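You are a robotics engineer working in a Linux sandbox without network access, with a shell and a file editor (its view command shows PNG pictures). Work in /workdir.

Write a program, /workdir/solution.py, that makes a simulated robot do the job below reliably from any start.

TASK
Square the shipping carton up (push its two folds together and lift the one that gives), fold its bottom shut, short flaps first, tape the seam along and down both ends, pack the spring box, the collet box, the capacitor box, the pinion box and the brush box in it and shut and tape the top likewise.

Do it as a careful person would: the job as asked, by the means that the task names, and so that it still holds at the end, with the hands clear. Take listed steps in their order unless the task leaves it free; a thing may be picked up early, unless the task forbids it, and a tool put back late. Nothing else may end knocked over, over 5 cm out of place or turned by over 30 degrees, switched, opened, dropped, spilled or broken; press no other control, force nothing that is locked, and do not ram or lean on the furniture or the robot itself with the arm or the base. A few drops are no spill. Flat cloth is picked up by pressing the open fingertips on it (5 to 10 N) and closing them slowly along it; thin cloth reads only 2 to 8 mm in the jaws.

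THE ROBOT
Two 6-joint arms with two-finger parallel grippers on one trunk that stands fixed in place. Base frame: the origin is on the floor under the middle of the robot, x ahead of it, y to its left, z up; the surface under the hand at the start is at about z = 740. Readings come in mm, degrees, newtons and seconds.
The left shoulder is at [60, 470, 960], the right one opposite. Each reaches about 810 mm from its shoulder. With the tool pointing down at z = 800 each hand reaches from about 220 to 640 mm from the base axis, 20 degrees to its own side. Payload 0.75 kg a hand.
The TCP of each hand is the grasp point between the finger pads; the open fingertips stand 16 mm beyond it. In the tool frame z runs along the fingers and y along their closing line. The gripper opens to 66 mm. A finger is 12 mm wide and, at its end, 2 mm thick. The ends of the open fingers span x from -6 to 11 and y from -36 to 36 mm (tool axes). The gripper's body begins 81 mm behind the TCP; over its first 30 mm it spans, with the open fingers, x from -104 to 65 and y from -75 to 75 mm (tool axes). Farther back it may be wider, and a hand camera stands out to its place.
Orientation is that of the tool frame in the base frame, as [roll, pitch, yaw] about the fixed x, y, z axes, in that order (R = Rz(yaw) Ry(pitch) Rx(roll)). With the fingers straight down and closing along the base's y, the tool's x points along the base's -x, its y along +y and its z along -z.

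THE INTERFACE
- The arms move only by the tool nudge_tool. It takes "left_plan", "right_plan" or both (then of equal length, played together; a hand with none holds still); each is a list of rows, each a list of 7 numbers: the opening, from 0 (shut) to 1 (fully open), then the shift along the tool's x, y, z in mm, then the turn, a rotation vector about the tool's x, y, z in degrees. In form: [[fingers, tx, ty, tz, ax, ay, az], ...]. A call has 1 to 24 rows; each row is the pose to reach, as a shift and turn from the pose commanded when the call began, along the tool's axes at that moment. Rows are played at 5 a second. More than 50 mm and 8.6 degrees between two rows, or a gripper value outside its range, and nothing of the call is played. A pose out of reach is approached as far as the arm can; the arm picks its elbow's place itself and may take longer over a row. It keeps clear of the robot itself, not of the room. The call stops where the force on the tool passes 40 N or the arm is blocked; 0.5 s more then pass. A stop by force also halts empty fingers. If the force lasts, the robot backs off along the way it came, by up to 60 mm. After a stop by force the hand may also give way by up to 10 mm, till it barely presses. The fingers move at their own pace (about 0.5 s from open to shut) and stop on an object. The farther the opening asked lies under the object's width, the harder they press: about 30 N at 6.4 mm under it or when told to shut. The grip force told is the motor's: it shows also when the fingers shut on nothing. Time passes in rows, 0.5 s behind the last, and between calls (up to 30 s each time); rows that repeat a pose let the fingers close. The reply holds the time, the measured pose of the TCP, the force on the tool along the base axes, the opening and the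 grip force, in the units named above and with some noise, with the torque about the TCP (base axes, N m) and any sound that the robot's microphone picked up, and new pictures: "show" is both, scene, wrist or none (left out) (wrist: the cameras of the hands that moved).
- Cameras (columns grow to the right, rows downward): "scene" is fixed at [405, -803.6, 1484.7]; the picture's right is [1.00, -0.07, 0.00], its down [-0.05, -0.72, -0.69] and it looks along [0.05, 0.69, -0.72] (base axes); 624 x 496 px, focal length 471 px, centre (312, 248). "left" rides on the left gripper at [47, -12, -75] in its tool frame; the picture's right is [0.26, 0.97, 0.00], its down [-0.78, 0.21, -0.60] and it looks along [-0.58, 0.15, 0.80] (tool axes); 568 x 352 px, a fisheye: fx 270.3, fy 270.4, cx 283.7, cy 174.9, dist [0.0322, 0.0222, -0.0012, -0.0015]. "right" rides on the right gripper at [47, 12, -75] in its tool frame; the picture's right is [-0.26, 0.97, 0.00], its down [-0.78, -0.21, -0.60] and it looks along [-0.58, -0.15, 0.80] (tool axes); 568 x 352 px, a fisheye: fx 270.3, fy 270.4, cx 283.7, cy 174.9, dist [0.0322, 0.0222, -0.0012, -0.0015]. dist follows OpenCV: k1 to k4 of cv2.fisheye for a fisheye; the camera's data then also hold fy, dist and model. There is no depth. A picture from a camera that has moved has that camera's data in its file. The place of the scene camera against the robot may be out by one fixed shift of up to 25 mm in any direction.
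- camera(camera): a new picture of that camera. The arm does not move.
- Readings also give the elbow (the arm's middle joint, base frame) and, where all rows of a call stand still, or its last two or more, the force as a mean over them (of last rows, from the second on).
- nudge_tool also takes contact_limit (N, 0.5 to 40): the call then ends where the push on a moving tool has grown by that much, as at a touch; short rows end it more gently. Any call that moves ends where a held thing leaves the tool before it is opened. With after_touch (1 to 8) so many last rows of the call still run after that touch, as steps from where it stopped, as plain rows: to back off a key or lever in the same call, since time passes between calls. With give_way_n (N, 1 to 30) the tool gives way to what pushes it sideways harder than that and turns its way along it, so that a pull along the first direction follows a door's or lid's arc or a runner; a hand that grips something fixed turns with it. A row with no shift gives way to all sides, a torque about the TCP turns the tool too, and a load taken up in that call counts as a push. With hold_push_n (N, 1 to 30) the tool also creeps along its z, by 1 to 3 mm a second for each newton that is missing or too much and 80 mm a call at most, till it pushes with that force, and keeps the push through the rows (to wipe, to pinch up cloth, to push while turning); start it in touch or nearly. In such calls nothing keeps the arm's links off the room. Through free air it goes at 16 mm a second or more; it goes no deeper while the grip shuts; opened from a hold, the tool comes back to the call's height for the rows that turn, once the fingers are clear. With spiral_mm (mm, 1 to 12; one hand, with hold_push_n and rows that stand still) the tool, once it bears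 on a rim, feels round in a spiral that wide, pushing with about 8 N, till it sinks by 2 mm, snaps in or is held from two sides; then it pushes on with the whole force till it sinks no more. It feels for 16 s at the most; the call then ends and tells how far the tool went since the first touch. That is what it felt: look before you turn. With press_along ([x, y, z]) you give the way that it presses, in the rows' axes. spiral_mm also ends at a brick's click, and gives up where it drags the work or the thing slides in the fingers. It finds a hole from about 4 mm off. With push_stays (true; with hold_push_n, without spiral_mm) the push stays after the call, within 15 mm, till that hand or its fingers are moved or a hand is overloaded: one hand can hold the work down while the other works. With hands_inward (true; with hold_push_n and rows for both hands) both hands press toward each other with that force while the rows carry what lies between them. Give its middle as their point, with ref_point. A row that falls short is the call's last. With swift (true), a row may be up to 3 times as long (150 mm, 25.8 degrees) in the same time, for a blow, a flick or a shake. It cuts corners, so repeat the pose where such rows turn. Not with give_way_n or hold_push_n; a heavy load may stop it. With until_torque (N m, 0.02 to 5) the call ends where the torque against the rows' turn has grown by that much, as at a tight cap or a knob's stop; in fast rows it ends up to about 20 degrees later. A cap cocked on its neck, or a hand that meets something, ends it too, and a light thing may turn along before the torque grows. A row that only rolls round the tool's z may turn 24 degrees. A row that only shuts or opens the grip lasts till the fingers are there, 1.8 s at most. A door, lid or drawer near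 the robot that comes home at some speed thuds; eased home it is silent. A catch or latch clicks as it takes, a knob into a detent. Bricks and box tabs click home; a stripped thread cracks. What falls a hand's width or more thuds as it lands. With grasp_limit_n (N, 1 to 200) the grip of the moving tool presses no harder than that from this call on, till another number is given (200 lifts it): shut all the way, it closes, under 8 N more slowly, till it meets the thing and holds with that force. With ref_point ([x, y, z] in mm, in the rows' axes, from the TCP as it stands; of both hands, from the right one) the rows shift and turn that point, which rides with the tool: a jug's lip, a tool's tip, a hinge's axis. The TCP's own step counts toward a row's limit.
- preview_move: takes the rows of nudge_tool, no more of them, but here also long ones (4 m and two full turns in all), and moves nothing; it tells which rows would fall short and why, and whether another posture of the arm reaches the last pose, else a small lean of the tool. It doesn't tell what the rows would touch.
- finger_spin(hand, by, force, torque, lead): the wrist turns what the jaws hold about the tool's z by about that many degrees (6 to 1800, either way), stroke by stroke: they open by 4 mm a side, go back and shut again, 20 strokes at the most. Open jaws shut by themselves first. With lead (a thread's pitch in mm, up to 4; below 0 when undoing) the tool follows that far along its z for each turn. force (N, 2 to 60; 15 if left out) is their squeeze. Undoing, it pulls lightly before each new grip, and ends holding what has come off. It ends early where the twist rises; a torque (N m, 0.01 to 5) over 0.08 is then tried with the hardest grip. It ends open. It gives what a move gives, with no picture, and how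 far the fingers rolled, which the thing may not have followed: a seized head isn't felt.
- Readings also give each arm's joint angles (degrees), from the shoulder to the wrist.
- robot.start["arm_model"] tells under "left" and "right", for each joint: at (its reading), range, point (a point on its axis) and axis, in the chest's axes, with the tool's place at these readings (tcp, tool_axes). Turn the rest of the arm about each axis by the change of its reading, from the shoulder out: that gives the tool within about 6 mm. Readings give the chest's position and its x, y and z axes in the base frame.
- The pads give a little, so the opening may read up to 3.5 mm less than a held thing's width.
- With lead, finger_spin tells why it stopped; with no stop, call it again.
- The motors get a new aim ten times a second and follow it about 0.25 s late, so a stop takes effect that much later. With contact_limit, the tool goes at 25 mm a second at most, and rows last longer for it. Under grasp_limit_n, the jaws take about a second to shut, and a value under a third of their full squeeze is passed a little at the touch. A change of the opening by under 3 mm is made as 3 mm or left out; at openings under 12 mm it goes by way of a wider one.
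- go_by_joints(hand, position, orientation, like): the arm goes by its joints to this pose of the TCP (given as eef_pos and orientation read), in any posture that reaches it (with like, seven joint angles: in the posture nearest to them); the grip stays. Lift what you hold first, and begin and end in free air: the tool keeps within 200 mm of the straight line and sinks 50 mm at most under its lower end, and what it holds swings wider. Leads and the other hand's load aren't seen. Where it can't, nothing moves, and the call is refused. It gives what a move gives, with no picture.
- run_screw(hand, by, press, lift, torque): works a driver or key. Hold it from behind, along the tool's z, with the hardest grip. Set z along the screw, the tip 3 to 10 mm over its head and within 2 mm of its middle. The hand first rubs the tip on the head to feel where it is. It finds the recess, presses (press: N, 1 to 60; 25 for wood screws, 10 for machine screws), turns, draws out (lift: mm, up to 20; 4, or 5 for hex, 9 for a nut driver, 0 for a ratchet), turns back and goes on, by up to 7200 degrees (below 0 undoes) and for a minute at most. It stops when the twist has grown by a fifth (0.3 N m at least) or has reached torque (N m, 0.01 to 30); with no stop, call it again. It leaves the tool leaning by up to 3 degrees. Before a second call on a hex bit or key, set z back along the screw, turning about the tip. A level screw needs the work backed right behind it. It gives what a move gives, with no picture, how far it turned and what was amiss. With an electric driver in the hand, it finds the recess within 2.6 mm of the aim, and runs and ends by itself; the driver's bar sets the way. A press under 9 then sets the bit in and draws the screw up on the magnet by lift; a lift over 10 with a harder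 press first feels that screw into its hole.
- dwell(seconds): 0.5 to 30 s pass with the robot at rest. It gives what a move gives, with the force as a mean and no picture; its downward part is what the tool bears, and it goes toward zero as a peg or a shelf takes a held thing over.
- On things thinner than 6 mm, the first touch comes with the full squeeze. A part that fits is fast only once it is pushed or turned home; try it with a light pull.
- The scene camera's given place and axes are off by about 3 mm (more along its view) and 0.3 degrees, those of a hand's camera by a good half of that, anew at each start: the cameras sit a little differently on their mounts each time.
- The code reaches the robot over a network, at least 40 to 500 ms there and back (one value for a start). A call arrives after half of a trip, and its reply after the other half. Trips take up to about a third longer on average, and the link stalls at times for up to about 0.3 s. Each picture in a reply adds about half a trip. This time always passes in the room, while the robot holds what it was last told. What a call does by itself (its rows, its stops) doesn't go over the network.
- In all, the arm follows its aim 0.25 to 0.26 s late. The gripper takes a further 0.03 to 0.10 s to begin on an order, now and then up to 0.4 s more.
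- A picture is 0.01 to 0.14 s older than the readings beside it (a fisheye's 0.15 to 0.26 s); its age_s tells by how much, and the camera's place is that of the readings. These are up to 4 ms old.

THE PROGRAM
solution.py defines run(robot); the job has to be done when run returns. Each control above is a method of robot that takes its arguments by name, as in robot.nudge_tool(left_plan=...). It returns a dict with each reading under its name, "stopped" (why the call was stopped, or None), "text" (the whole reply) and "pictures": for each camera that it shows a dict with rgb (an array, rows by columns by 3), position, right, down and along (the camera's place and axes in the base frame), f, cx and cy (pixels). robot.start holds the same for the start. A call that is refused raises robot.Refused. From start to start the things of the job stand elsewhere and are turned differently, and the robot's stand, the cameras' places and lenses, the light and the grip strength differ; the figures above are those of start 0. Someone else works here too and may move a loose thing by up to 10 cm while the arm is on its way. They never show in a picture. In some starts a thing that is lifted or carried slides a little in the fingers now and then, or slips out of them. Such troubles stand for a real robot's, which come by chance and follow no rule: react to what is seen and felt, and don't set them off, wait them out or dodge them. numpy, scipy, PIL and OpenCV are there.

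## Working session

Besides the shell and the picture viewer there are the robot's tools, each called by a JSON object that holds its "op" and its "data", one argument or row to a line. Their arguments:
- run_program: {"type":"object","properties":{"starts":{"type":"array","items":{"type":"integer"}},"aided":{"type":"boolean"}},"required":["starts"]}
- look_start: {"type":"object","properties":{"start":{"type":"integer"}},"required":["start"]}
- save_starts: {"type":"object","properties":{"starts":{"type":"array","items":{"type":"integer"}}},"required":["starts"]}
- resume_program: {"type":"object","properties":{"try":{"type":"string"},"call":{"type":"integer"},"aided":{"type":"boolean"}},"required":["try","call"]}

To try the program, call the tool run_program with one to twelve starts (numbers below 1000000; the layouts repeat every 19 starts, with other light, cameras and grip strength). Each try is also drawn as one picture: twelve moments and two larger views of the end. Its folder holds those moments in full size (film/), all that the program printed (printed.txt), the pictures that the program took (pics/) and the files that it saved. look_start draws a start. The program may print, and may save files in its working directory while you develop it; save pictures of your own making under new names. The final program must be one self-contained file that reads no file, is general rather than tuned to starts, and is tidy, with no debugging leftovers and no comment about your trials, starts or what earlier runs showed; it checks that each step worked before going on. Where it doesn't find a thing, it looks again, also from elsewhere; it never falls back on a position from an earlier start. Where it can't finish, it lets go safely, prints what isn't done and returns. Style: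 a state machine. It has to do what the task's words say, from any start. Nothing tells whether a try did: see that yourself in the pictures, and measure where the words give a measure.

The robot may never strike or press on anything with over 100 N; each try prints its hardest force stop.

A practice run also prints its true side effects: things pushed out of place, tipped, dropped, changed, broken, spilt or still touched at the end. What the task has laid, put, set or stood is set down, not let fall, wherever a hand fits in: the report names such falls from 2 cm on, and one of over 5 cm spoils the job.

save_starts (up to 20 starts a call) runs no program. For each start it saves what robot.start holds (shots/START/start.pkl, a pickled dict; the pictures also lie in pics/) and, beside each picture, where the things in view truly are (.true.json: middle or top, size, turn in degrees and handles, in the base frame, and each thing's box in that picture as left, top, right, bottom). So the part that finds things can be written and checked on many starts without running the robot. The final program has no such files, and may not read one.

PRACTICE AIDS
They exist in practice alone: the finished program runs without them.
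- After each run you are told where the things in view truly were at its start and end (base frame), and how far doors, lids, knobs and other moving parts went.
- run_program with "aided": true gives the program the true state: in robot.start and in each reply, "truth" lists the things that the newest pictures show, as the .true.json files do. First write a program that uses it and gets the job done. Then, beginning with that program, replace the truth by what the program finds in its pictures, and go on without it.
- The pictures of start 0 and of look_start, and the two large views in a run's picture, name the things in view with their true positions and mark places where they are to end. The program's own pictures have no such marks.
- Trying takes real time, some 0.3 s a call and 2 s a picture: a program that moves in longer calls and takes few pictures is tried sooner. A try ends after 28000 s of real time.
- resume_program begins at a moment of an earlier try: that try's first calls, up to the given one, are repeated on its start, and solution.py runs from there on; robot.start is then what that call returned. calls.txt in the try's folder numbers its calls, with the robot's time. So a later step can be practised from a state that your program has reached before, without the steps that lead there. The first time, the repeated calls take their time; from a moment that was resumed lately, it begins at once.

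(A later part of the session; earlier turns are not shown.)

```bash
cd /workdir; cat src/30_vision.py
```

```text
# ---------------------------------------------------------------- pictures

def ramp(value, low, high):
    return np.clip((value - low) / (high - low), 0, 1)


def cast(blocks, origin, rays):
    """For each ray, the distance to the first block that it meets, that block's number and the normal there."""
    turns = np.array([block.pose.R for block in blocks], np.float32)
    starts = np.array([block.pose.local(origin) for block in blocks], np.float32)[:, :, None]
    halves = np.array([block.half for block in blocks], np.float32)[:, :, None]
    inverse = 1 / (turns.transpose(0, 2, 1) @ rays.T.astype(np.float32) + np.float32(1e-9))
    middle, spread = -starts * inverse, halves * np.abs(inverse)
    enter = (middle - spread).max(1)
    enter[(enter > (middle + spread).min(1)) | (enter < 0)] = 1e6
    first, each = enter.argmin(0), np.arange(len(rays))
    return enter[first, each], first, turns[first, :, (middle - spread)[first, :, each].argmax(1)]


class View:
    """A picture, its camera, and the maps of colour that tell the things apart.

    The camera lies off its given pose by a shift and a turn `x`, which are known to within `spread`.
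    """

    HUES = {"brush": (6, 0.22), "pinion": (45, 0.33), "spring": (84, 0.24), "collet": (146, 0.1), "capacitor": (232, 0.1),
            "tape": (62, 0.42)}
    FINGER = np.array([[8, -1, 2], [8, 5, 2], [31, -1, -58], [31, 26, -58], [33, -1, -80], [33, 38, -80]], float)

    def __init__(self, name, picture, correction, arms):
        self.name = name
        given = Pose(np.array(picture["position"], float), axes(picture["along"], np.array(picture["right"], float)))
        self.pose = self.given = correction @ given
        self.x, self.spread = np.zeros(6), np.repeat((0.7, 0.07) if name == "scene" else (1.5, 0.35), 3)
        self.focal = np.array([picture["f"], picture.get("fy", picture["f"])], float)
        self.centre = np.array([picture["cx"], picture["cy"]], float) - 0.5
        self.warp = None if picture.get("dist") is None else np.r_[1, picture["dist"]][::-1]
        rgb = np.asarray(picture["rgb"], np.float32)
        self.size = np.array(rgb.shape[1::-1])
        red, green, blue = np.log(cv2.GaussianBlur(rgb, (0, 0), 0.7) + 12).transpose(2, 0, 1)
        self.light, self.chroma = (red + green + blue) / 3, np.dstack([red - green, green - blue])
        self.clear = self.unhidden(arms)
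        self.table, self.tints = np.array([0.18, 0.15]), {}

    def make(self, x):
        return Pose(self.given.p + x[:3], from_vector(x[3:]) @ self.given.R)

    def adjust(self, x):
        self.x, self.pose = x, self.make(x)

    def project(self, points, pose=None):
        local = (pose or self.pose).local(points)
        if self.warp is None:
            return self.centre + self.focal * local[..., :2] / np.maximum(local[..., 2:], 1)
        radius = np.hypot(local[..., :1], local[..., 1:2]) + 1e-9
        angle = np.arctan2(radius, local[..., 2:])
        return self.centre + self.focal * local[..., :2] / radius * angle * np.polyval(self.warp, np.minimum(angle, 1.5) ** 2)

    def rays(self, pixels):
        flat = (pixels - self.centre) / self.focal
        radius = np.hypot(flat[:, :1], flat[:, 1:]) + 1e-9
        angle = np.arctan(radius)
        for _ in range(0 if self.warp is None else 5):
            angle = radius / np.polyval(self.warp, np.minimum(angle, 1.5) ** 2)
        return np.hstack([flat / radius * np.sin(angle), np.cos(angle)]) @ self.pose.R.T

    def unhidden(self, arms):
        """1 where no part of the robot is in the picture."""
        clear = np.ones(self.size[::-1], np.float32)
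        for arm in arms:
            if arm.name == self.name:
                for side in (1, -1):
                    corners = (self.FINGER + Y * arm.opening / 2) * [1, side, 1]
                    corners = arm.pose.at(np.vstack([corners, corners * [-1, 1, 1]]))
                    points = np.linspace(corners[:, None], corners, 6).reshape(-1, 3)
                    cv2.fillConvexPoly(clear, cv2.convexHull(self.project(points).astype(np.int32)), 0)
                continue
            for *place, radius in arm.balls(arm.joints, laden=False):
                if self.pose.local(place)[2] > radius:
                    pixel = self.project(place)
                    cv2.circle(clear, pixel.astype(int), int(self.focal[0] * (radius + 6) / self.pose.local(place)[2]), 0, -1)
        return clear

    def at(self, image, pixels, beyond=cv2.BORDER_REPLICATE):
        pixels = np.asarray(pixels, np.float32)
        return cv2.remap(image, pixels.reshape(-1, *pixels.shape[-2:]), None, cv2.INTER_LINEAR,
                         borderMode=beyond).reshape(pixels.shape[:-1] + image.shape[2:])

    def shows(self, pixels):
        return self.at(self.clear, pixels, cv2.BORDER_CONSTANT) > 0.99

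    def table_chroma(self, covers):
        """The chroma at places on the table that look bare."""
        points = np.array(list(itertools.product(range(380, 620, 10), range(-600, 330, 10), [TABLE])))
        pixels = self.project(points)
        bare = self.shows(pixels)
        if covers:
            bare &= cast([Block(block.pose, block.half + 15) for block in covers], self.pose.p, self.rays(pixels))[0] > 1e5
        chroma = self.at(self.chroma, pixels)[bare]
        return chroma[(chroma.min(1) > 0.06) & (chroma.max(1) < 0.45)]

    def tint(self, kind):
        """How much each pixel has the colour of a kind of thing: 0 for not at all, 1 or more for plainly."""
        if kind not in self.tints:
            chroma = self.chroma - self.table
            if kind == "carton":
                tint = ramp(chroma @ [-0.5, 1], 0.01, 0.13) * ramp(chroma[..., 0], -0.4, -0.25)
            elif kind == "gun":
                tint = np.maximum(self.tint("brush hue"), self.tint("tape hue"))
            elif kind in BOXES:
                tint = np.maximum(self.tint(kind + " hue"), self.tint("glare"))
            elif kind in ("table", "glare"):
                unlike = np.linalg.norm(chroma, axis=2)
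                light = self.light - np.median(self.light[unlike <= max(0.05, unlike.min())])
                tint = ramp(unlike, 0.12, 0.06) * ramp(light, -0.8, -0.5) if kind == "table" else ramp(unlike, 0.07, 0.15) * ramp(light, 0, 0.15)
            else:
                hue, least = self.HUES[kind.split()[0]]
                a, b = (chroma + [0.17, 0.13]).transpose(2, 0, 1)
                tint = 3 * ramp(np.hypot(a, b), least, least + 0.48) * ramp(np.abs(wrap(np.degrees(np.arctan2(b, a)) - hue)), 26, 16)
                tint = cv2.morphologyEx(tint, cv2.MORPH_CLOSE, np.ones((3, 3)))
            self.tints[kind] = tint.astype(np.float32)
        return self.tints[kind]


# ---------------------------------------------------------------- fitting shapes to pictures

Edges = namedtuple("Edges", "block local pixel normal outline")


def places(blocks, number, local):
    origins, turns = np.array([block.pose.p for block in blocks]), np.array([block.pose.R * block.half for block in blocks])
    return origins[number] + np.einsum("nij,nj->ni", turns[number], local)


def edge_points(blocks, spacing):
    """Points on all edges: the block's number, the place as a share of its half size and the edge's direction."""
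    rows = []
    for (number, block), axis in itertools.product(enumerate(blocks), range(3)):
        count = int(2 * block.half[axis] / spacing)
        along = np.outer((2 * np.arange(count) + 1) / max(count, 1) - 1, np.eye(3)[axis])
        for a, b in itertools.product((1, -1), repeat=2):
            local = along + [(0, a, b), (a, 0, b), (a, b, 0)][axis]
            rows.append(np.column_stack([np.full(count, number), local, np.tile(block.pose.R[:, axis], (count, 1))]))
    rows = np.vstack(rows)
    return rows[:, 0].astype(int), rows[:, 1:4], rows[:, 4:]


def edges_in(view, kind, blocks, covers=(), masked=True):
    """The points where a view should show a thing's outline, with the normal outward, or a carton's inner edges."""
    number, local, direction = edge_points(blocks, 9 if kind == "carton" else 5)
    points = places(blocks, number, local)
    pixel = view.project(points)
    keep = np.flatnonzero(view.shows(pixel) if masked else view.pose.local(points)[:, 2] > 0)
    depth = cast(blocks + list(covers), view.pose.p, view.rays(pixel[keep]))[0]
    keep = keep[depth > np.linalg.norm(points[keep] - view.pose.p, axis=1) - 2]
    tangent = view.project(points[keep] + direction[keep]) - pixel[keep]
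    normal = tangent[:, ::-1] * [1, -1] / (np.linalg.norm(tangent, axis=1, keepdims=True) + 1e-9)
    beside = pixel[keep] + np.array([-3.5, -0.7, 0.7, 3.5])[:, None, None] * normal
    depth, _, face = cast(blocks, view.pose.p, view.rays(beside.reshape(-1, 2)))
    depth, face = depth.reshape(4, len(keep)), face.reshape(4, len(keep), 3)
    hit = depth < 1e5
    outline = (hit[0] == hit[1]) & (hit[2] == hit[3]) & (hit[1] != hit[2])
    inner = hit.all(0) & ((np.abs((face[0] * face[3]).sum(1)) < 0.87) | (np.abs(depth[1] - depth[2]) > 25))
    useful = outline | inner & (kind == "carton")
    normal[hit[3] & outline] *= -1
    return Edges(number[keep][useful], local[keep][useful], pixel[keep][useful], normal[useful], outline[useful])


def contrasts(view, kind, edges, reach):
    """How strongly the picture shows each edge at each whole offset along its normal, from -reach to reach."""
    if not len(edges.block):
        return np.zeros((0, 2 * reach + 1))
    across = np.arange(-reach - 3, reach + 4)[:, None] * edges.normal[:, None]
    along = np.array([-1.5, 0, 1.5])[:, None, None, None] * (edges.normal[:, None, ::-1] * [1, -1])
    pixels = edges.pixel[:, None] + across + along

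    def drop(image, weights):
        return ndimage.correlate1d(view.at(image, pixels).mean(0), weights, axis=1)[:, 3:-3]

    outline = drop(view.tint(kind), [0.25, 0.35, 0.4, 0, -0.4, -0.35, -0.25])
    inner = np.tanh(np.abs(drop(view.light, [0.1, 0.35, 0.55, 0, -0.55, -0.35, -0.1])) / 0.25)
    shown = ndimage.minimum_filter1d(view.shows(pixels[1]), 5, axis=1)[:, 3:-3]
    return np.where(edges.outline[:, None], np.maximum(outline, 0), 0.8 * inner) * shown


def evidence(views, kind, thing, covers=()):
    """For each point on a thing's edges: its block, whether it is on the outline, and whether its view confirms it."""
    blocks = thing.blocks()
    edges = [edges_in(view, kind, blocks, covers) for view in views]
    confirmed = [contrasts(view, kind, found, 2).max(1) > 0.3 for view, found in zip(views, edges)]
    return np.concatenate([e.block for e in edges]), np.concatenate([e.outline for e in edges]), np.concatenate(confirmed)


def support(views, kind, thing, covers=()):
    """The share of a thing's outline that the views confirm. A scrap counts for little, the gun's handle for half."""
    block, outline, confirmed = evidence(views, kind, thing, covers)
    parts = [outline & (block == 0), outline & (block > 0)] if kind == "gun" else [outline]
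    return np.mean([confirmed[part].sum() / (part.sum() + 5) for part in parts])


def merit(views, carton, covers):
    """How many of the pictures' edges a carton explains, less those that it claims in vain."""
    edges = [edges_in(view, "carton", carton.blocks(), covers) for view in views]
    return sum((np.minimum(contrasts(view, "carton", found, 3).max(1), 0.8) - 0.35) @ np.where(found.outline, 1, 0.5)
               for view, found in zip(views, edges))


def fit(views, kind, make, spread, reaches, covers=()):
    """Adjusts a thing and the cameras till its edges lie on those in the pictures.

    `make` builds the thing from numbers that are 0 to within `spread`; edges are sought within `reaches` pixels.
    """
    count = len(spread)
    spread = np.concatenate([spread] + [view.spread for view in views])
    x = np.concatenate([np.zeros(count)] + [view.x for view in views])
    for reach in reaches:
        shapes = [make(x[:count] + step).blocks() for step in np.vstack([np.zeros(count), 0.1 * np.eye(count)])]
        slopes, misses, weights = [], [], []
        for index, view in enumerate(views):
            edges = edges_in(view, kind, shapes[0], covers)
            points = [places(shape, edges.block, edges.local) for shape in shapes]
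            moved = [view.project(p) for p in points[1:]]
            moved += [view.project(points[0], view.make(view.x + step)) for step in 0.1 * np.eye(6)]
            slope = np.zeros((len(edges.block), len(x)))
            slope[:, np.r_[:count, count + 6 * index + np.arange(6)]] = ((moved - edges.pixel) * edges.normal).sum(2).T / 0.1
            offsets, seen = np.arange(-reach, reach + 1), contrasts(view, kind, edges, reach)
            best = (np.minimum(seen, 0.8 + 0.2 * seen) * np.exp(-(offsets / reach) ** 2)).argmax(1)
            strength = seen[np.arange(len(best)), best]
            peak = np.maximum(seen - 0.5 * strength[:, None], 0) * (np.abs(offsets - offsets[best, None]) <= 2)
            slopes.append(slope)
            misses.append(peak @ offsets / (peak.sum(1) + 1e-9))
            weights.append(ramp(strength, 0.15, 0.6) * np.where(edges.outline, 1, 0.5))
        slopes, misses, weights = np.vstack(slopes), np.concatenate(misses), np.concatenate(weights)
        change, scale = np.zeros(len(x)), max(reach / 4, 0.8)
        for tolerance in (2 * scale, scale, scale):
            trusted = slopes.T * weights / (1 + ((misses - slopes @ change) / tolerance) ** 2) / (1.5 * scale) ** 2
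            change = np.linalg.solve(trusted @ slopes + np.diag(spread ** -2), trusted @ misses - x / spread ** 2)
        x = x + change
        for view, part in zip(views, x[count:].reshape(-1, 6)):
            view.adjust(part)
    return make(x[:count])


def search(views, kind, thing, radius, turns, count=3):
    """Slides and turns a thing over the table; gives it at the few places where its outline suits the views best."""
    stride = 12 if kind == "carton" else 7
    steps = np.arange(-radius, radius + 1, stride)
    shifts = np.array(list(itertools.product(steps, steps, [0])), float)
    scores, turned = np.zeros((len(turns), len(shifts))), [thing.moved(thing.pose.turned(Z, angle)) for angle in turns]
    for view in views:
        blur = np.clip(0.6 * stride * view.focal[0] / norm(thing.pose.p - view.pose.p), 1.5, 7)
        tint = cv2.GaussianBlur(np.minimum(view.tint(kind), 1), (0, 0), blur)
        for score, option in zip(scores, turned):
            blocks = option.blocks()
            edges = edges_in(view, kind, blocks, masked=False)
            some = np.flatnonzero(edges.outline)[::edges.outline.sum() // 50 + 1]
            if len(some):
                pixels = view.project(places(blocks, edges.block[some], edges.local[some]) + shifts[:, None])
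                inside, outside = (view.at(tint, pixels + side * 1.3 * blur * edges.normal[some]) for side in (-1, 1))
                score += ((inside - outside) * view.shows(pixels)).mean(1)
    found = []
    for _ in range(count):
        angle, place = np.unravel_index(scores.argmax(), scores.shape)
        found.append(turned[angle].moved(turned[angle].pose + shifts[place]))
        scores[np.ix_(np.abs(np.array(turns) - turns[angle]) < 20, np.linalg.norm(shifts - shifts[place], axis=1) < 30)] = -9
    return found


def spots(views, kind, height):
    """Where patches of a thing's colour lie if they are at that height over the work area, the largest first."""
    found = []
    for view in views:
        _, _, stats, centres = cv2.connectedComponentsWithStats((view.tint(kind + " hue") * view.clear > 0.6).astype(np.uint8))
        rays = view.rays(centres[1:])
        distances = (height - view.pose.p[2]) / np.minimum(rays[:, 2], -0.01)
        found += zip(stats[1:, 4] * (distances / view.focal[0]) ** 2, view.pose.p + distances[:, None] * rays)
    chosen = []
    for area, place in sorted(found, key=lambda spot: -spot[0]):
        if area > 250 and 180 < place[0] < 850 and -850 < place[1] < 550 and all(norm(place - other) > 25 for other in chosen):
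            chosen.append(place)
    return chosen


class Eyes:
    """Takes pictures and finds the things in them."""

    SURE, PLAIN, FAINT = 0.9, 0.8, 0.6

    def __init__(self, rig):
        self.rig = rig
        self.arms = {arm.name: arm for arm in rig.arms}
        self.scene_place = np.array(rig.robot.start["pictures"]["scene"]["position"], float)
        self.scene_correction = upright(np.zeros(3), 0)
        self.table = {name: np.array([0.18, 0.15]) for name in ("scene", "left", "right")}

    def views(self, *names):
        views = []
        for name in names:
            picture = self.rig.call("camera", camera=name)["pictures"][name]
            view = View(name, picture, self.arms[name].correction if name in self.arms else self.scene_correction, self.rig.arms)
            view.table = self.table[name]
            views.append(view)
        return views

    def balance(self, views, covers):
        """Learns the table's colour as one camera shows it; the table is less yellow than a carton on it."""
        chroma = np.vstack([view.table_chroma(covers) for view in views])
        if len(chroma) > 100:
            yellow = chroma @ [-0.5, 1]
            self.table[views[0].name] = np.median(chroma[yellow <= np.percentile(yellow, 80 if covers else 55)], 0)
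        for view in views:
            view.table, view.tints = self.table[view.name], {}

    def refine(self, views, kind, guess, covers=(), reaches=(14, 10, 7, 5, 3, 3)):
        """Fits a thing that rests on the table, starting from a guess; gives it and its support."""
        spread, free = [25, 25, 12], []
        if kind == "carton" and guess.shear > 10:
            free = [flap for flap in range(4) if guess.bends[flap] != 90]
            spread += [0.7 if 90 in guess.bends else 12] + [15] * len(free)

        def make(x):
            thing = guess.moved(guess.pose.turned(Z, x[2]) + [x[0], x[1], 0])
            if len(x) > 3:
                bends = np.array(guess.bends)
                bends[free] += x[4:]
                thing = Carton(thing.pose, guess.shear + x[3], tuple(bends))
                thing = thing.settled() if thing.lying else thing
            return thing

        starts = [view.x for view in views]
        thing = fit(views, kind, make, spread, reaches, covers)
        share = support(views, kind, thing, covers)
        for view, start in zip(views, starts):
            view.adjust(start)
        return thing, share

    def locate(self, views, kind, guess, covers=(), radius=130, turns=range(-40, 41, 10)):
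        """Finds a thing at or round the place where it is expected; gives it and its support."""
        best = self.refine(views, kind, guess, covers)
        for option in search(views, kind, guess, radius, turns) if best[1] < self.SURE else []:
            best = max(best, self.refine(views, kind, option, covers), key=lambda result: result[1])
            if best[1] >= self.SURE:
                break
        return best

    def carton(self, views, guesses, covers):
        """Finds the carton as the guess that suits the views best, trying every bend of each flap; gives it and its support."""
        def worth(carton):
            return merit(views, carton, covers)

        def swept(carton):
            for flap in (1, 3, 0, 2) if carton.shear > 14 and not carton.lying else ():
                if carton.bends[flap] != 90 and (flap % 2 or max(carton.bends[1:4:2]) < 35):
                    carton = max([carton] + [carton.bent([flap], bend) for bend in np.arange(-92.0, 101, 8)], key=worth)
            return self.refine(views, "carton", carton, covers, (7, 5, 3, 3))

        results = [swept(self.refine(views, "carton", guess, covers)[0]) for guess in guesses]
        for guess in guesses:
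            if max(results, key=lambda result: worth(result[0]))[1] < self.PLAIN:
                results.append(swept(self.locate(views, "carton", guess, covers)[0]))
        return max(results, key=lambda result: worth(result[0]))

    def free_places(self, views, covers):
        """Places for a box: well inside the table's front and left edges, and clear of what is neither table nor known."""
        grid = np.mgrid[150:680:5, -450:600:5, TABLE:TABLE + 1].transpose(3, 1, 2, 0)[0]
        points, covers = grid.reshape(-1, 3), [Block(block.pose, block.half + 6) for block in covers]
        votes, steps, options = np.full(len(points), -0.05), np.arange(-800, 900, 5), []
        for view in views:
            pixels = view.project(points)
            bare = cast(covers, view.pose.p, view.rays(pixels))[0] > 1e5
            votes += (view.at(view.tint("table"), pixels) - 0.5) * view.shows(pixels) * bare
        for yaw in range(-24, 25, 2):
            outward = (points @ turn(Z, yaw))[:, :2] * [-1, 1]
            totals = np.histogram2d(*outward.T, steps, weights=votes * (points[:, 0] < 600))[0].cumsum(0).cumsum(1)
            corner = steps[1:][list(np.unravel_index(totals.argmax(), totals.shape))]
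            options.append((totals.max(), (corner - outward).min(1).reshape(grid.shape[:2])))
        depth = max(options, key=lambda option: option[0])[1]
        unknown = ndimage.binary_opening((votes.reshape(depth.shape) < -0.25) & (depth > 15), np.ones((5, 5)))
        free = (depth > 42) & ~ndimage.binary_dilation(unknown, np.hypot(*np.mgrid[-70:71:5, -70:71:5]) <= 70)
        return grid[::3, ::3][free[::3, ::3] & (grid[::3, ::3, 0] < 600)]

    def tape_is_whole(self, views, carton):
        return True

    def find(self, views, kind, shapes, covers):
        """Finds a box or the gun by its colour, as one of its shapes, the first by preference; gives it and its support."""
        best = None, 0.0
        colour, radius, turns = ("tape", 63, range(-180, 180, 12)) if kind == "gun" else (kind, 21, range(0, 180, 15))
        for shape in shapes:
            free = [place for place in spots(views, colour, shape.pose.p[2]) if all(gap(block, place) > 5 for block in covers)]
            for place in free[:8]:
                for option in search(views, kind, shape.moved(Pose(place, shape.pose.R)), radius, turns, 2):
                    thing, share = self.refine(views, kind, option, covers, (7, 5, 3, 3))
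                    best = max(best, (thing, share - 0.15 * (shape is not shapes[0])), key=lambda result: result[1])
                if best[1] >= self.SURE:
                    return best
            if best[1] >= self.PLAIN:
                break
        return best

    def register(self, view, carton):
        """Finds a hand camera's pose from the carton that it shows."""
        view.spread = np.repeat([15, 4.0], 3)
        for right, down in itertools.product((0, 5, -5), repeat=2):
            view.adjust(np.r_[0, 0, 0, view.given.R @ [right, down, 0]])
            fit([view], "carton", lambda x: carton, [], (32, 28, 20, 14, 10, 7, 5, 3, 3))
            if support([view], "carton", carton) > self.PLAIN:
                return True
        return False

    def calibrate(self, scene, carton, shots):
        """Finds the errors of the scene camera and of the arms from views of the flat carton: {arm: [(joints, view)]}."""
        scene.spread = np.array([0.1, 0.1, 12, 0.15, 0.15, 0.05])
        guess = carton
        carton = fit([scene], "carton", lambda x: guess.moved(guess.pose.turned(Z, x[2]) + [x[0], x[1], 0]), [25, 25, 12], (7, 5, 3, 3))
        for arm, taken in shots.items():
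            self.balance([view for _, view in taken], carton.blocks())
        shots = {arm: [shot for shot in taken if self.register(shot[1], carton)] for arm, taken in shots.items()}
        if min(len(taken) for taken in shots.values()) < 4:
            raise Setback("the hand cameras do not show the carton well")
        spread = np.r_[12, 12, np.tile([1, 0.7, 0.8, 2.5, 2.5, 3, 4, 4, 3], 2)]

        def misses(x):
            rows = [x / spread]
            for (arm, taken), errors in zip(shots.items(), x[2:].reshape(2, 9)):
                for joints, view in taken:
                    camera = (arm.forward(joints + errors[:6]) + errors[6:]) @ arm.forward(joints).inverse() @ view.given
                    error = camera @ view.pose.inverse()
                    rows += [(error.at(carton.pose.p) - carton.pose.p - [x[0], x[1], 0]) / 1.5, to_vector(error.R) / 0.5]
            return np.concatenate(rows)

        x = optimize.least_squares(misses, np.zeros(len(spread)), loss="soft_l1", f_scale=2).x
        for arm, errors in zip(shots, x[2:].reshape(2, 9)):
            arm.calibrate(errors[:6], errors[6:])
        shift = np.r_[x[:2], 0]
        self.scene_correction = (scene.pose + shift) @ scene.given.inverse() @ self.scene_correction
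        return carton.moved(carton.pose + shift)

    def held_gun(self, views, hold, covers):
        """The hand's pose in the frame of the gun that it holds, and the support for it."""
        hand, starts, results = self.arms["right"].pose, [view.x for view in views], []
        for pivot in (0, 14, -14, 28):
            def make(x):
                return Gun(hand @ Pose(x[:3], from_vector(x[3:] + pivot * Y)) @ hold.inverse())

            gun = fit(views, "gun", make, [8, 2, 8, 4, 10, 4], (20, 14, 10, 7, 5, 3, 3), covers)
            results.append((gun.pose.inverse() @ hand, support(views, "gun", gun, covers)))
            for view, start in zip(views, starts):
                view.adjust(start)
            if results[-1][1] > self.PLAIN:
                break
        return max(results, key=lambda result: result[1])
```

```bash
cd /workdir; sed -n 1,450p src/40_job.py
```

```text
# ---------------------------------------------------------------- the job

def pinch(flap, along, height, lean, facing):
    """The hand that takes a flap by its faces, leaning in the flap's plane."""
    return flap @ Pose(np.array([along, 0, height]), axes(-Z * cos(lean) - X * sin(lean), facing * X))


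def leaning(place, toward, lean, front=-Z):
    """The hand whose wrist leans from the vertical toward a level direction, with its camera toward `front`."""
    return Pose(place, axes(-Z * cos(lean) - toward * sin(lean), front))


def peering(place, target, roll=0.0):
    """The hand whose camera looks at a target from a place."""
    sight = unit(np.subtract(target, place))
    attitude = axes(sight, -sight * [1, 1, 0]) @ turn(Z, roll) @ turn(Y, 22)
    return Pose(place + attitude @ [-47, 0, 91], attitude)


def astray(thing, other, distance, angle):
    return norm(thing.pose.p - other.pose.p) > distance or thing.pose.angle_to(other.pose) > angle


class Job:
    """The state machine. A state does one step; `decide` names the next from what has been seen and felt since."""

    WORK, WORK_YAW = np.array([445.0, -160.0]), -45.0
    PARKED = np.array([-25, -45, 120, 0, 85, 0.0])
    TRIES = {"clear": 14, "pack": 8, "seek": 8, "place": 7}

    def __init__(self, robot):
        self.rig = Rig(robot)
        self.left, self.right = self.rig.arms
        self.sides = {self.left: -1, self.right: 1}
        self.eyes = Eyes(self.rig)
        self.rig.obstacles = lambda: self.clutter() + (self.carton.blocks() if self.carton else [])
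        self.carton, self.guesses, self.places = None, [], []
        self.gun = self.gun_home = self.gun_hold = None
        self.boxes, self.packed, self.held = {}, set(), None
        self.taped, self.fresh_tape, self.seam_shift = 0, False, np.zeros(3)
        self.tries = Counter()

    def run(self):
        while state := self.decide():
            name = state.__name__
            self.tries[name] += 1
            if self.tries[name] > self.TRIES.get(name, 5):
                return self.give_up(name)
            self.note(state)
            try:
                state()
            except (Setback, self.rig.robot.Refused) as setback:
                print(f"{name}: {setback}")
                self.retreat()
        self.park(*self.rig.arms)
        print("The carton is packed, shut and taped.")

    def decide(self):
        if self.carton is None:
            return self.survey
        if self.held:
            return self.put_back
        if self.gun_hold is not None:
            return self.tape if not self.guesses and self.next_step() == self.tape else self.put_gun
        if self.guesses:
            return self.inspect
        if self.gun is None or len(self.boxes) + len(self.packed) < len(BOXES):
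            return self.seek
        step = self.next_step()
        return self.take_gun if step == self.tape or astray(self.gun, self.gun_home, 35, 20) else step

    def next_step(self):
        """What the carton needs next."""
        carton = self.carton
        short, long = min(carton.bends[0:4:2]), min(carton.bends[1:4:2])
        if self.taped == 2:
            return None
        if carton.lying and carton.shear < 14:
            if any(map(self.in_the_way, self.boxes.items())):
                return self.clear
            return self.slide if carton.shear < 6 and astray(carton, self.at_opening(), 22, 7) else self.open_up
        if self.taped == 1 and not carton.has_bottom:
            return self.swing if astray(carton, self.at_turning(), 25, 10) else self.turn_over
        if self.fresh_tape and long > 80:
            return self.check_tape
        if carton.lying or astray(carton, self.at_work(), 35, 14):
            return self.place
        if carton.shear < 76:
            return self.square_up
        if long > 40:
            return self.tape
        if self.taped and self.boxes:
            return self.splay if max(carton.bends[1:4:2]) > -35 else self.pack
        if short > 80 or max(carton.bends[1:4:2]) > 25:
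            return self.fold_long
        return self.crease_short if short < 18 else self.fold_short

    def retreat(self):
        """Stops pushing, lets go of the carton and lifts the hands out of touch; notes a load that is gone."""
        rig = self.rig
        laden = [arm for arm in rig.arms if len(arm.cargo)]
        low = [arm for arm in rig.arms if arm.pose.p[2] < TABLE + 230 and arm not in laden]
        if low:
            with suppress(Setback, rig.robot.Refused):
                rig.move({arm: arm.pose for arm in low})
                rig.jaws({arm: min((arm.opening + 14) / 66, 1) for arm in low})
                rig.move({arm: [arm.pose.back(30), arm.pose.back(30) + 110 * Z] for arm in low}, step=15)
        for arm in laden:
            with suppress(Setback, rig.robot.Refused):
                rig.move({arm: arm.pose + np.clip(TABLE + 330 - arm.pose.p[2], 0, 110) * Z}, step=15)
            if arm.opening < 12:
                if self.gun_hold is not None:
                    self.gun = None
                    self.hold_gun(None)
                self.held, arm.cargo = None, np.zeros((0, 4))

    def give_up(self, name):
        for step in [self.put_back] * bool(self.held) + [self.put_gun] * (self.gun_hold is not None) + [self.retreat]:
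            with suppress(Setback, self.rig.robot.Refused):
                step()
        undone = ["the bottom is not shut and taped"] * (self.taped < 1) + [f"the {n} box is not packed" for n in BOXES if n not in self.packed]
        undone += ["the top is not shut and taped"] * (self.taped < 2) or ["the tape gun is not back in its place"]
        print(f"Giving up at '{name}':", "; ".join(undone) + ".")

    def clutter(self, but=None):
        """The loose things on the table."""
        blocks = [box.blocks()[0] for name, box in self.boxes.items() if name != but]
        return blocks + (self.gun.bulk() if self.gun and self.gun_hold is None and but != "gun" else [])

    def park(self, *arms):
        for arm in arms:
            self.rig.travel(arm, self.PARKED, grip=1.0)

    def at_work(self, yaw=WORK_YAW):
        """The carton standing at the work place."""
        height = Carton.ON_BOTTOM if self.carton.has_bottom else Carton.ON_FLAPS
        return self.carton.moved(upright([*self.WORK, TABLE + height], yaw))

    def at_opening(self):
        """The flat carton at the nearest place where both hands reach its folds, clear of the tape gun."""
        flat = self.carton
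        place = np.clip(flat.pose.p, [435, -185, 0], [470, -110, 1000])
        pose = Pose(place, flat.pose.R).turned(Z, np.clip(flat.yaw, -97, -82) - flat.yaw)
        while pose.p[1] < -70 and min(gap(block, pose.at([275, 0, 0])) for block in self.gun.bulk()) < 55:
            pose = pose + 5 * Y
        return flat.moved(pose)

    def at_turning(self):
        return self.carton.moved(self.at_work(-70).pose + 20 * Y)

    # ---- looking

    LOOKOUTS = {"left": [(380, 260, 1100), (400, 150, 1120), (450, 260, 1100), (300, 100, 1150)],
                "right": [(190, -270, 1130), (200, -150, 1150), (150, -400, 1150), (400, -450, 1120)]}
    TOUR = [((380, 260, 1100), (430, 130), (330, -430, 1100), (600, -520)),
            ((300, 150, 1120), (480, -50), (330, -250, 1150), (445, -160)),
            ((450, 330, 1050), (520, 200), (450, -600, 1080), (600, -450)),
            ((450, 50, 1150), (445, -160), (250, -400, 1080), (450, -450))]
    CALIBRATION = [(400, 150, 1120, 0), (300, 100, 1000, 50), (300, 100, 1000, -50), (430, 60, 1050, 110), (430, 60, 1050, -110)]

    def peer(self, arm, place, target, roll=0.0):
        self.rig.begin(arm, {0: [arm.within_reach(peering(np.array(place, float), target, roll))]}, 1.0)

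    def survey(self):
        """Finds the flat carton, and the errors of cameras and arms from how the hands see it."""
        rig, eyes, again = self.rig, self.eyes, self.tries["survey"] - 1
        for arm in rig.arms:
            rig.travel(arm, self.PARKED + [-20 * (again % 3), 0, -15 * (again % 2), 0, 0, 0], grip=1.0)
        scene, = eyes.views("scene")
        eyes.balance([scene], ())
        flat = Carton(upright([460, -220, TABLE + 6.6], -80) @ Pose(np.zeros(3), turn(X, 90)), 2.0, (0.0,) * 8)
        carton, share = eyes.locate([scene], "carton", flat, radius=240, turns=range(-48, 49, 8))
        if share < eyes.FAINT:
            raise Setback("the flat carton is not in sight")
        eyes.balance([scene], carton.blocks())
        shots = {arm: [] for arm in rig.arms}
        for arm, side in self.sides.items():
            for x, y, z, roll in self.CALIBRATION:
                self.peer(arm, (x, -125 - side * (y + 125), z + 15 * again), carton.pose.p + 50 * Y * (side < 0), roll)
                shots[arm].append((arm.joints, eyes.views(arm.name)[0]))
            self.park(arm)
        if astray(eyes.locate(eyes.views("scene"), "carton", carton)[0], carton, 6, 2):
            raise Setback("the carton has moved")
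        self.carton = eyes.calibrate(scene, carton, shots)

    def seek(self):
        """Looks for the tape gun and the boxes whose places are not known, each time from elsewhere."""
        stop = self.TOUR[(self.tries["seek"] - 1) % len(self.TOUR)]
        self.park(*self.rig.arms)
        views = self.eyes.views("scene")
        self.peer(self.left, stop[0], (*stop[1], TABLE))
        self.peer(self.right, stop[2], (*stop[3], TABLE))
        views += self.eyes.views("left", "right")
        if self.gun is None:
            gun, share = self.eyes.find(views, "gun", [Gun(upright([0, 0, TABLE + Gun.ON_SIDE], 0))], self.rig.obstacles())
            if share < self.eyes.FAINT:
                raise Setback("the tape gun is not in sight")
            self.gun, self.gun_home = gun, self.gun_home or gun
        for name in [name for name in BOXES if name not in self.boxes and name not in self.packed]:
            if self.inside(views, name):
                self.packed.add(name)
                continue
            box, share = self.eyes.find(views, name, Box.shapes(name), self.rig.obstacles())
            if share >= self.eyes.FAINT:
                self.boxes[name] = box
        if len(self.boxes) + len(self.packed) < len(BOXES):
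            raise Setback("a box is not in sight")
        if len(self.places) < 100:
            self.places = self.eyes.free_places(views, self.rig.obstacles())
        del self.tries["seek"]

    def inside(self, views, name):
        """Whether the views show a box in the open carton."""
        room = Block(self.carton.pose, np.array([Carton.LENGTH, Carton.WIDTH, Carton.HEIGHT]) / 2)
        return self.carton.has_bottom and not self.carton.lying and any(gap(room, place) < 0 for place in spots(views, name, TABLE + 35))

    def inspect(self):
        """Looks at the carton with all three cameras, from lookouts that leave the scene camera's sight free."""
        corners = np.array([self.carton.corner(*signs) for signs in itertools.product((1, -1), repeat=2)])
        sight = np.linspace(corners, self.eyes.scene_place, 20).reshape(-1, 3)
        for arm in self.rig.arms:
            def hiding(place):
                balls = arm.balls(arm.ease([peering(np.array(place, float), self.carton.pose.p)])[1])
                return (np.linalg.norm(sight[:, None] - balls[:, :3], axis=2) < balls[:, 3] + 15).any(1).sum()

            places = sorted(self.LOOKOUTS[arm.name], key=hiding)
            self.peer(arm, places[(self.tries["inspect"] - 1) % len(places)], self.carton.pose.p)
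        carton, share = self.eyes.carton(self.eyes.views("scene", "left", "right"), self.guesses, self.clutter())
        if share < self.eyes.FAINT:
            raise Setback("the carton is not in sight")
        self.carton, self.guesses = carton, []
        del self.tries["inspect"]

    def confirm(self, *arms):
        """Looks whether the carton is still in its place, just before the hands touch it."""
        views = self.eyes.views("scene", *[arm.name for arm in arms])
        carton, share = self.eyes.locate(views, "carton", self.carton, self.clutter())
        if share >= self.eyes.PLAIN and astray(carton, self.carton, 14, 6):
            self.carton, self.guesses = carton, [carton]
            raise Setback("the carton has moved")

    def expect(self, *outcomes):
        """Notes how the carton may be after the step that begins now, the intended way first."""
        self.guesses = [*outcomes, self.carton]

    def done(self):
        """Takes the carton to be as intended till it is looked at."""
        self.carton = self.guesses[0]

    def feel_flap(self, *arms):
        if not all(0.8 < arm.opening < 10 for arm in arms):
            raise Setback("the fingers have missed the flap")

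    # ---- the boxes

    # The tall boxes stand in the middle, out of the short flaps' way: along, across, the hand's lean and its headings.
    SLOTS = {"collet": (-29, 32, -11, [270]), "capacitor": (31, 33, -11, [270]), "pinion": (0, -39, -10, [0, 180]),
             "spring": (-69, -34, 19, [180]), "brush": (70, -34, 19, [0])}

    def box_grips(self, name, box, packing):
        """The grips that fit a box, the plainer ones first; to pack it, the hand has to lean clear of the short flaps."""
        quarters = [q for q in (0, 2, 1, 3) if box.size[1 - q % 2] <= (box.size[1] if packing else 56)]
        leans = self.SLOTS[name][2:3] if packing else (0, 12, -12, 24, -24, 35, -35)
        return sorted(itertools.product(quarters, leans, (0, 12, -12)),
                      key=lambda g: abs(g[1]) + 2 * abs(g[2]) + 3 * box.size[1 - g[0] % 2])

    def rate_grip(self, arm, box, grip, blocks):
        """How easily a hand takes a box that lies so among blocks, or sets it down there."""
        hand = box.pose @ box.grip(*grip)
        if arm.slack(hand) < 0:
            return -99.0
        spread = min(box.size[1 - grip[0] % 2] + 24, 66) / 2
        fingers = hand.at([[x * (6 + 0.4 * back), y * (spread + 3 + 0.3 * back), -back]
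                           for x in (-1, 0, 1) for y in (-1, 1) for back in (0, 15, 30, 60)])
        room = 3 * min(gap(block, fingers).min() for block in blocks)
        return room if room < 0 else min(room, arm.ease([hand + 70 * Z, hand], blocks)[0], 12)

    def best_grip(self, arm, name, box, packing=False, blocks=None):
        best, blocks = (-99.0, None), blocks or self.clutter(but=name) + self.carton.blocks()
        for grip in self.box_grips(name, box, packing):
            best = max(best, (self.rate_grip(arm, box, grip, blocks), grip), key=lambda pair: pair[0])
            if best[0] >= 12:
                break
        return best

    def pick(self, arm, name, grip):
        """Takes a box off the table; gives the hand's pose in the box's frame."""
        rig, known = self.rig, self.boxes[name]
        hand, width = known.pose @ known.grip(*grip), known.size[1 - grip[0] % 2]
        rig.begin(arm, {0: [hand.back(85), hand + 28 * Z, hand]}, min((width + 24) / 66, 1))
        del self.boxes[name]
        box, share = self.eyes.locate(self.eyes.views(arm.name), name, known, rig.obstacles(), 42)
        if share < self.eyes.FAINT - 0.1 * self.tries["lost", name] or astray(box, known, 30, 25):
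            self.tries["lost", name] += 1
            raise Setback(f"the {name} box is not where it was")
        hand, hold = box.pose @ box.grip(*grip), box.grip(*grip[:2])
        rig.move({arm: hand + 28 * Z})
        rig.settle([arm])
        rig.move({arm: hand}, step=10)
        rig.jaws({arm: 0.0})
        self.note(("picked", name, grip))
        if abs(arm.opening + 1.5 - width) > 5:
            raise Setback(f"the fingers have missed the {name} box")
        self.held, arm.cargo = (arm, name, box, hold), np.array([[*hold.inverse().p, 42]])
        rig.move({arm: hand + 80 * Z}, step=15)
        return hold

    def set_down(self, hand, height):
        """Lowers the held box till it stands, lets go and rises by a height."""
        rig, arm = self.rig, self.held[0]
        rig.move({arm: hand + 22 * Z}, step=18)
        rig.settle([arm])
        if arm.opening < 12:
            raise Setback("the box has slipped out")
        rig.move({arm: Goal(hand, push=-2 * Z)}, step=6)
        self.note(("down", self.held[1]))
        rig.jaws({arm: (arm.opening + 11) / 66}, 3)
        self.held, arm.cargo = None, np.zeros((0, 4))
        rig.move({arm: hand + height * Z}, step=18)

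    def put_back(self, place=None):
        """Sets the held box on the table, by default where it was taken from."""
        arm, name, box, hold = self.held
        box = place or box
        self.rig.begin(arm, {0: [box.pose @ hold + 80 * Z, box.pose @ hold]})
        self.set_down(box.pose @ hold, 45)
        self.rig.move({arm: (box.pose @ hold).back(85)})
        found, share = self.eyes.locate(self.eyes.views(arm.name), name, box, self.rig.obstacles(), 42)
        if share >= self.eyes.FAINT:
            self.boxes[name] = found
        self.park(arm)

    def shift_box(self, name, wish, radius, wanted):
        """Moves a box, by whichever arm can, to the free place nearest to a wished one where it is wanted."""
        box, blocks = self.boxes[name], self.clutter(but=name) + self.carton.blocks()
        places = [np.r_[place[:2], box.pose.p[2]] for place in self.places if norm(place[:2] - wish) < radius]
        places = [place for place in places if min(gap(block, place) for block in blocks) > norm(box.size[:2]) / 2 + 12]
        places.sort(key=lambda place: norm(place[:2] - wish))
        for arm in self.rig.arms:
            rating, grip = self.best_grip(arm, name, box)
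            for place, yaw in itertools.product(places if rating > 0 else [], range(0, 360, 20)):
                moved = box.moved(upright(place, yaw))
                if self.rate_grip(arm, moved, grip[:2], blocks) > 6 and wanted(moved):
                    self.park(self.rig.arms[arm is self.left])
                    self.pick(arm, name, grip)
                    self.put_back(moved)
                    return True
        return False

    def in_the_way(self, item, margin=0):
        """Whether a box lies where the carton or a hand needs room, or could not be fetched later."""
        (name, box), flat = item, self.at_opening()
        opened = Carton(upright([*self.WORK, TABLE + Carton.ON_BOTTOM], self.WORK_YAW), 90.0, (0, -55, 0, -55) + (90,) * 4)
        zones = [Block(upright([*self.WORK, TABLE], -55), np.array([185.0, 125, 60])),
                 Block(upright(flat.corner(-1, -1), flat.yaw), np.array([85.0, 45, 60])),
                 Block(upright(flat.pose.at([0, 0, 50]), flat.yaw), np.array([195.0, 190, 60])),
                 Block(upright(self.carton.pose.p, self.carton.yaw), np.array([195.0, 135, 60]))]
        outline = box.pose.at(np.array([[1, 1, 0], [1, -1, 0], [-1, 1, 0], [-1, -1, 0]]) * box.size / 2)
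        return min(gap(zone, outline).min() for zone in zones) < margin or \
            self.best_grip(self.left, name, box, blocks=opened.blocks())[0] < 1 + margin / 5

    def clear(self):
        """Moves a box that is in the way to the left."""
        boxes = sorted(filter(self.in_the_way, self.boxes.items()), key=lambda item: -item[1].pose.p[1])
        for margin, (name, _) in itertools.product((28, 10), boxes):
            if self.shift_box(name, [420, 260], 330, lambda box: not self.in_the_way((name, box), margin)):
                return
        raise Setback("a box cannot be moved out of the way")

    def pack(self):
        """Packs one box with the right hand, or has the left one pass a box to it."""
        rig, arm, relay = self.rig, self.right, self.WORK + [-75, 215]
        names = sorted(self.boxes, key=lambda n: norm(self.boxes[n].pose.p[:2] - relay))
        for name in names:
            rating, grip = self.best_grip(arm, name, self.boxes[name], True)
            if rating > 3:
                break
        else:
            for name in names:
                if self.shift_box(name, relay, 70, lambda box: self.best_grip(arm, name, box, True)[0] > 9):
                    return
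            raise Setback("no box can be passed to the right hand")
        self.park(self.left)
        height, (along, across, _, facings) = self.boxes[name].size[2], self.SLOTS[name]
        hold = self.pick(arm, name, grip)

        def hand(facing):
            floor = -Carton.ON_BOTTOM + Carton.BOARD * (1 + (abs(along) > 0))
            place = np.array([along, across, floor + height / 2 + 3])
            inward = turn(Y, -7 * np.sign(along)) if facing % 180 else turn(X, 7 * np.sign(across))
            return self.carton.pose @ Pose(place, inward @ turn(Z, facing - 90 * grip[0])) @ hold

        facing = rig.begin(arm, {f: [hand(f) + 190 * Z, hand(f)] for f in facings})
        self.confirm(arm)
        self.expect()
        rig.move({arm: hand(facing) + 180 * Z})
        rig.settle([arm])
        self.set_down(hand(facing), 180)
        if self.inside(self.eyes.views(arm.name), name):
            self.packed.add(name)
            del self.tries["pack"]

    # ---- the carton

    def slide(self):
        """Drags the flat carton under the fingertips to where it is opened; from afar, first with the right hand alone."""
        rig, carton, target, arms = self.rig, self.carton, self.at_opening(), self.rig.arms
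        if norm(carton.pose.at([-130, 0, 30]) - self.left.shoulder) > 715:
            target, arms = carton.moved(Pose(target.pose.p + 12 * Y, carton.pose.R)), [self.right]

        def hand(arm, stage, choice):
            (lean, facing), place = choice, stage.pose.at([130 * self.sides[arm] * (len(arms) - 1), 5, 30])
            return leaning(place, unit((arm.shoulder - place) * [1, 1, 0]), lean, facing * Z)

        choices = list(itertools.product((10, 20, 28, 35), (-1, 1)))
        self.park(*[arm for arm in rig.arms if arm not in arms])
        chosen = {arm: rig.begin(arm, {c: [hand(arm, carton, c) + 70 * Z, hand(arm, carton, c), hand(arm, target, c)] for c in choices},
                                 0.0 if len(arms) > 1 else 1.0, self.clutter(), enough=15) for arm in arms}
        self.confirm(*arms)
        self.expect(target)
        rig.move({arm: hand(arm, carton, chosen[arm]) + 20 * Z for arm in arms})
        rig.move({arm: Goal(hand(arm, carton, chosen[arm]), push=-5 * Z) for arm in arms}, step=8)
        self.note(list(chosen.values()))
        goals = {arm: hand(arm, target, chosen[arm]) for arm in arms}
        rig.move({arm: Goal(goal, push=2 * unit(goal.p - arm.target.p + 0.1) - 5 * Z) for arm, goal in goals.items()}, step=10)
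        self.note("dragged")
        rig.move({arm: [arm.pose + 10 * Z, arm.pose + 70 * Z] for arm in arms}, step=15)
        self.done()

    def open_up(self):
        """Pushes the flat carton's folds together and lifts the right one, between the fingertips, till the short walls stand."""
        rig, left, right, carton = self.rig, self.left, self.right, self.carton
        along, _, front = carton.pose.R.T
        again, raised = self.tries["open_up"] - 1, max(carton.shear, 2)
        openings = {left: 3.0, right: 14.0 - 3 * (again % 2)}

        def nail(arm, place):
            """The hand whose inner fingertip is at a place."""
            outward = self.sides[arm] * along
            return leaning(place + (openings[arm] / 2 + 2) * (outward * cos(30) - Z * sin(30)), outward, 30, front)

        def squeeze(poses, force, weight):
            return {arm: Goal(pose, push=-force * self.sides[arm] * along - weight * (arm is left or raised < 4) * Z)
                    for arm, pose in poses.items()}

        def span():
            return along @ (right.pose.p - left.pose.p)
```

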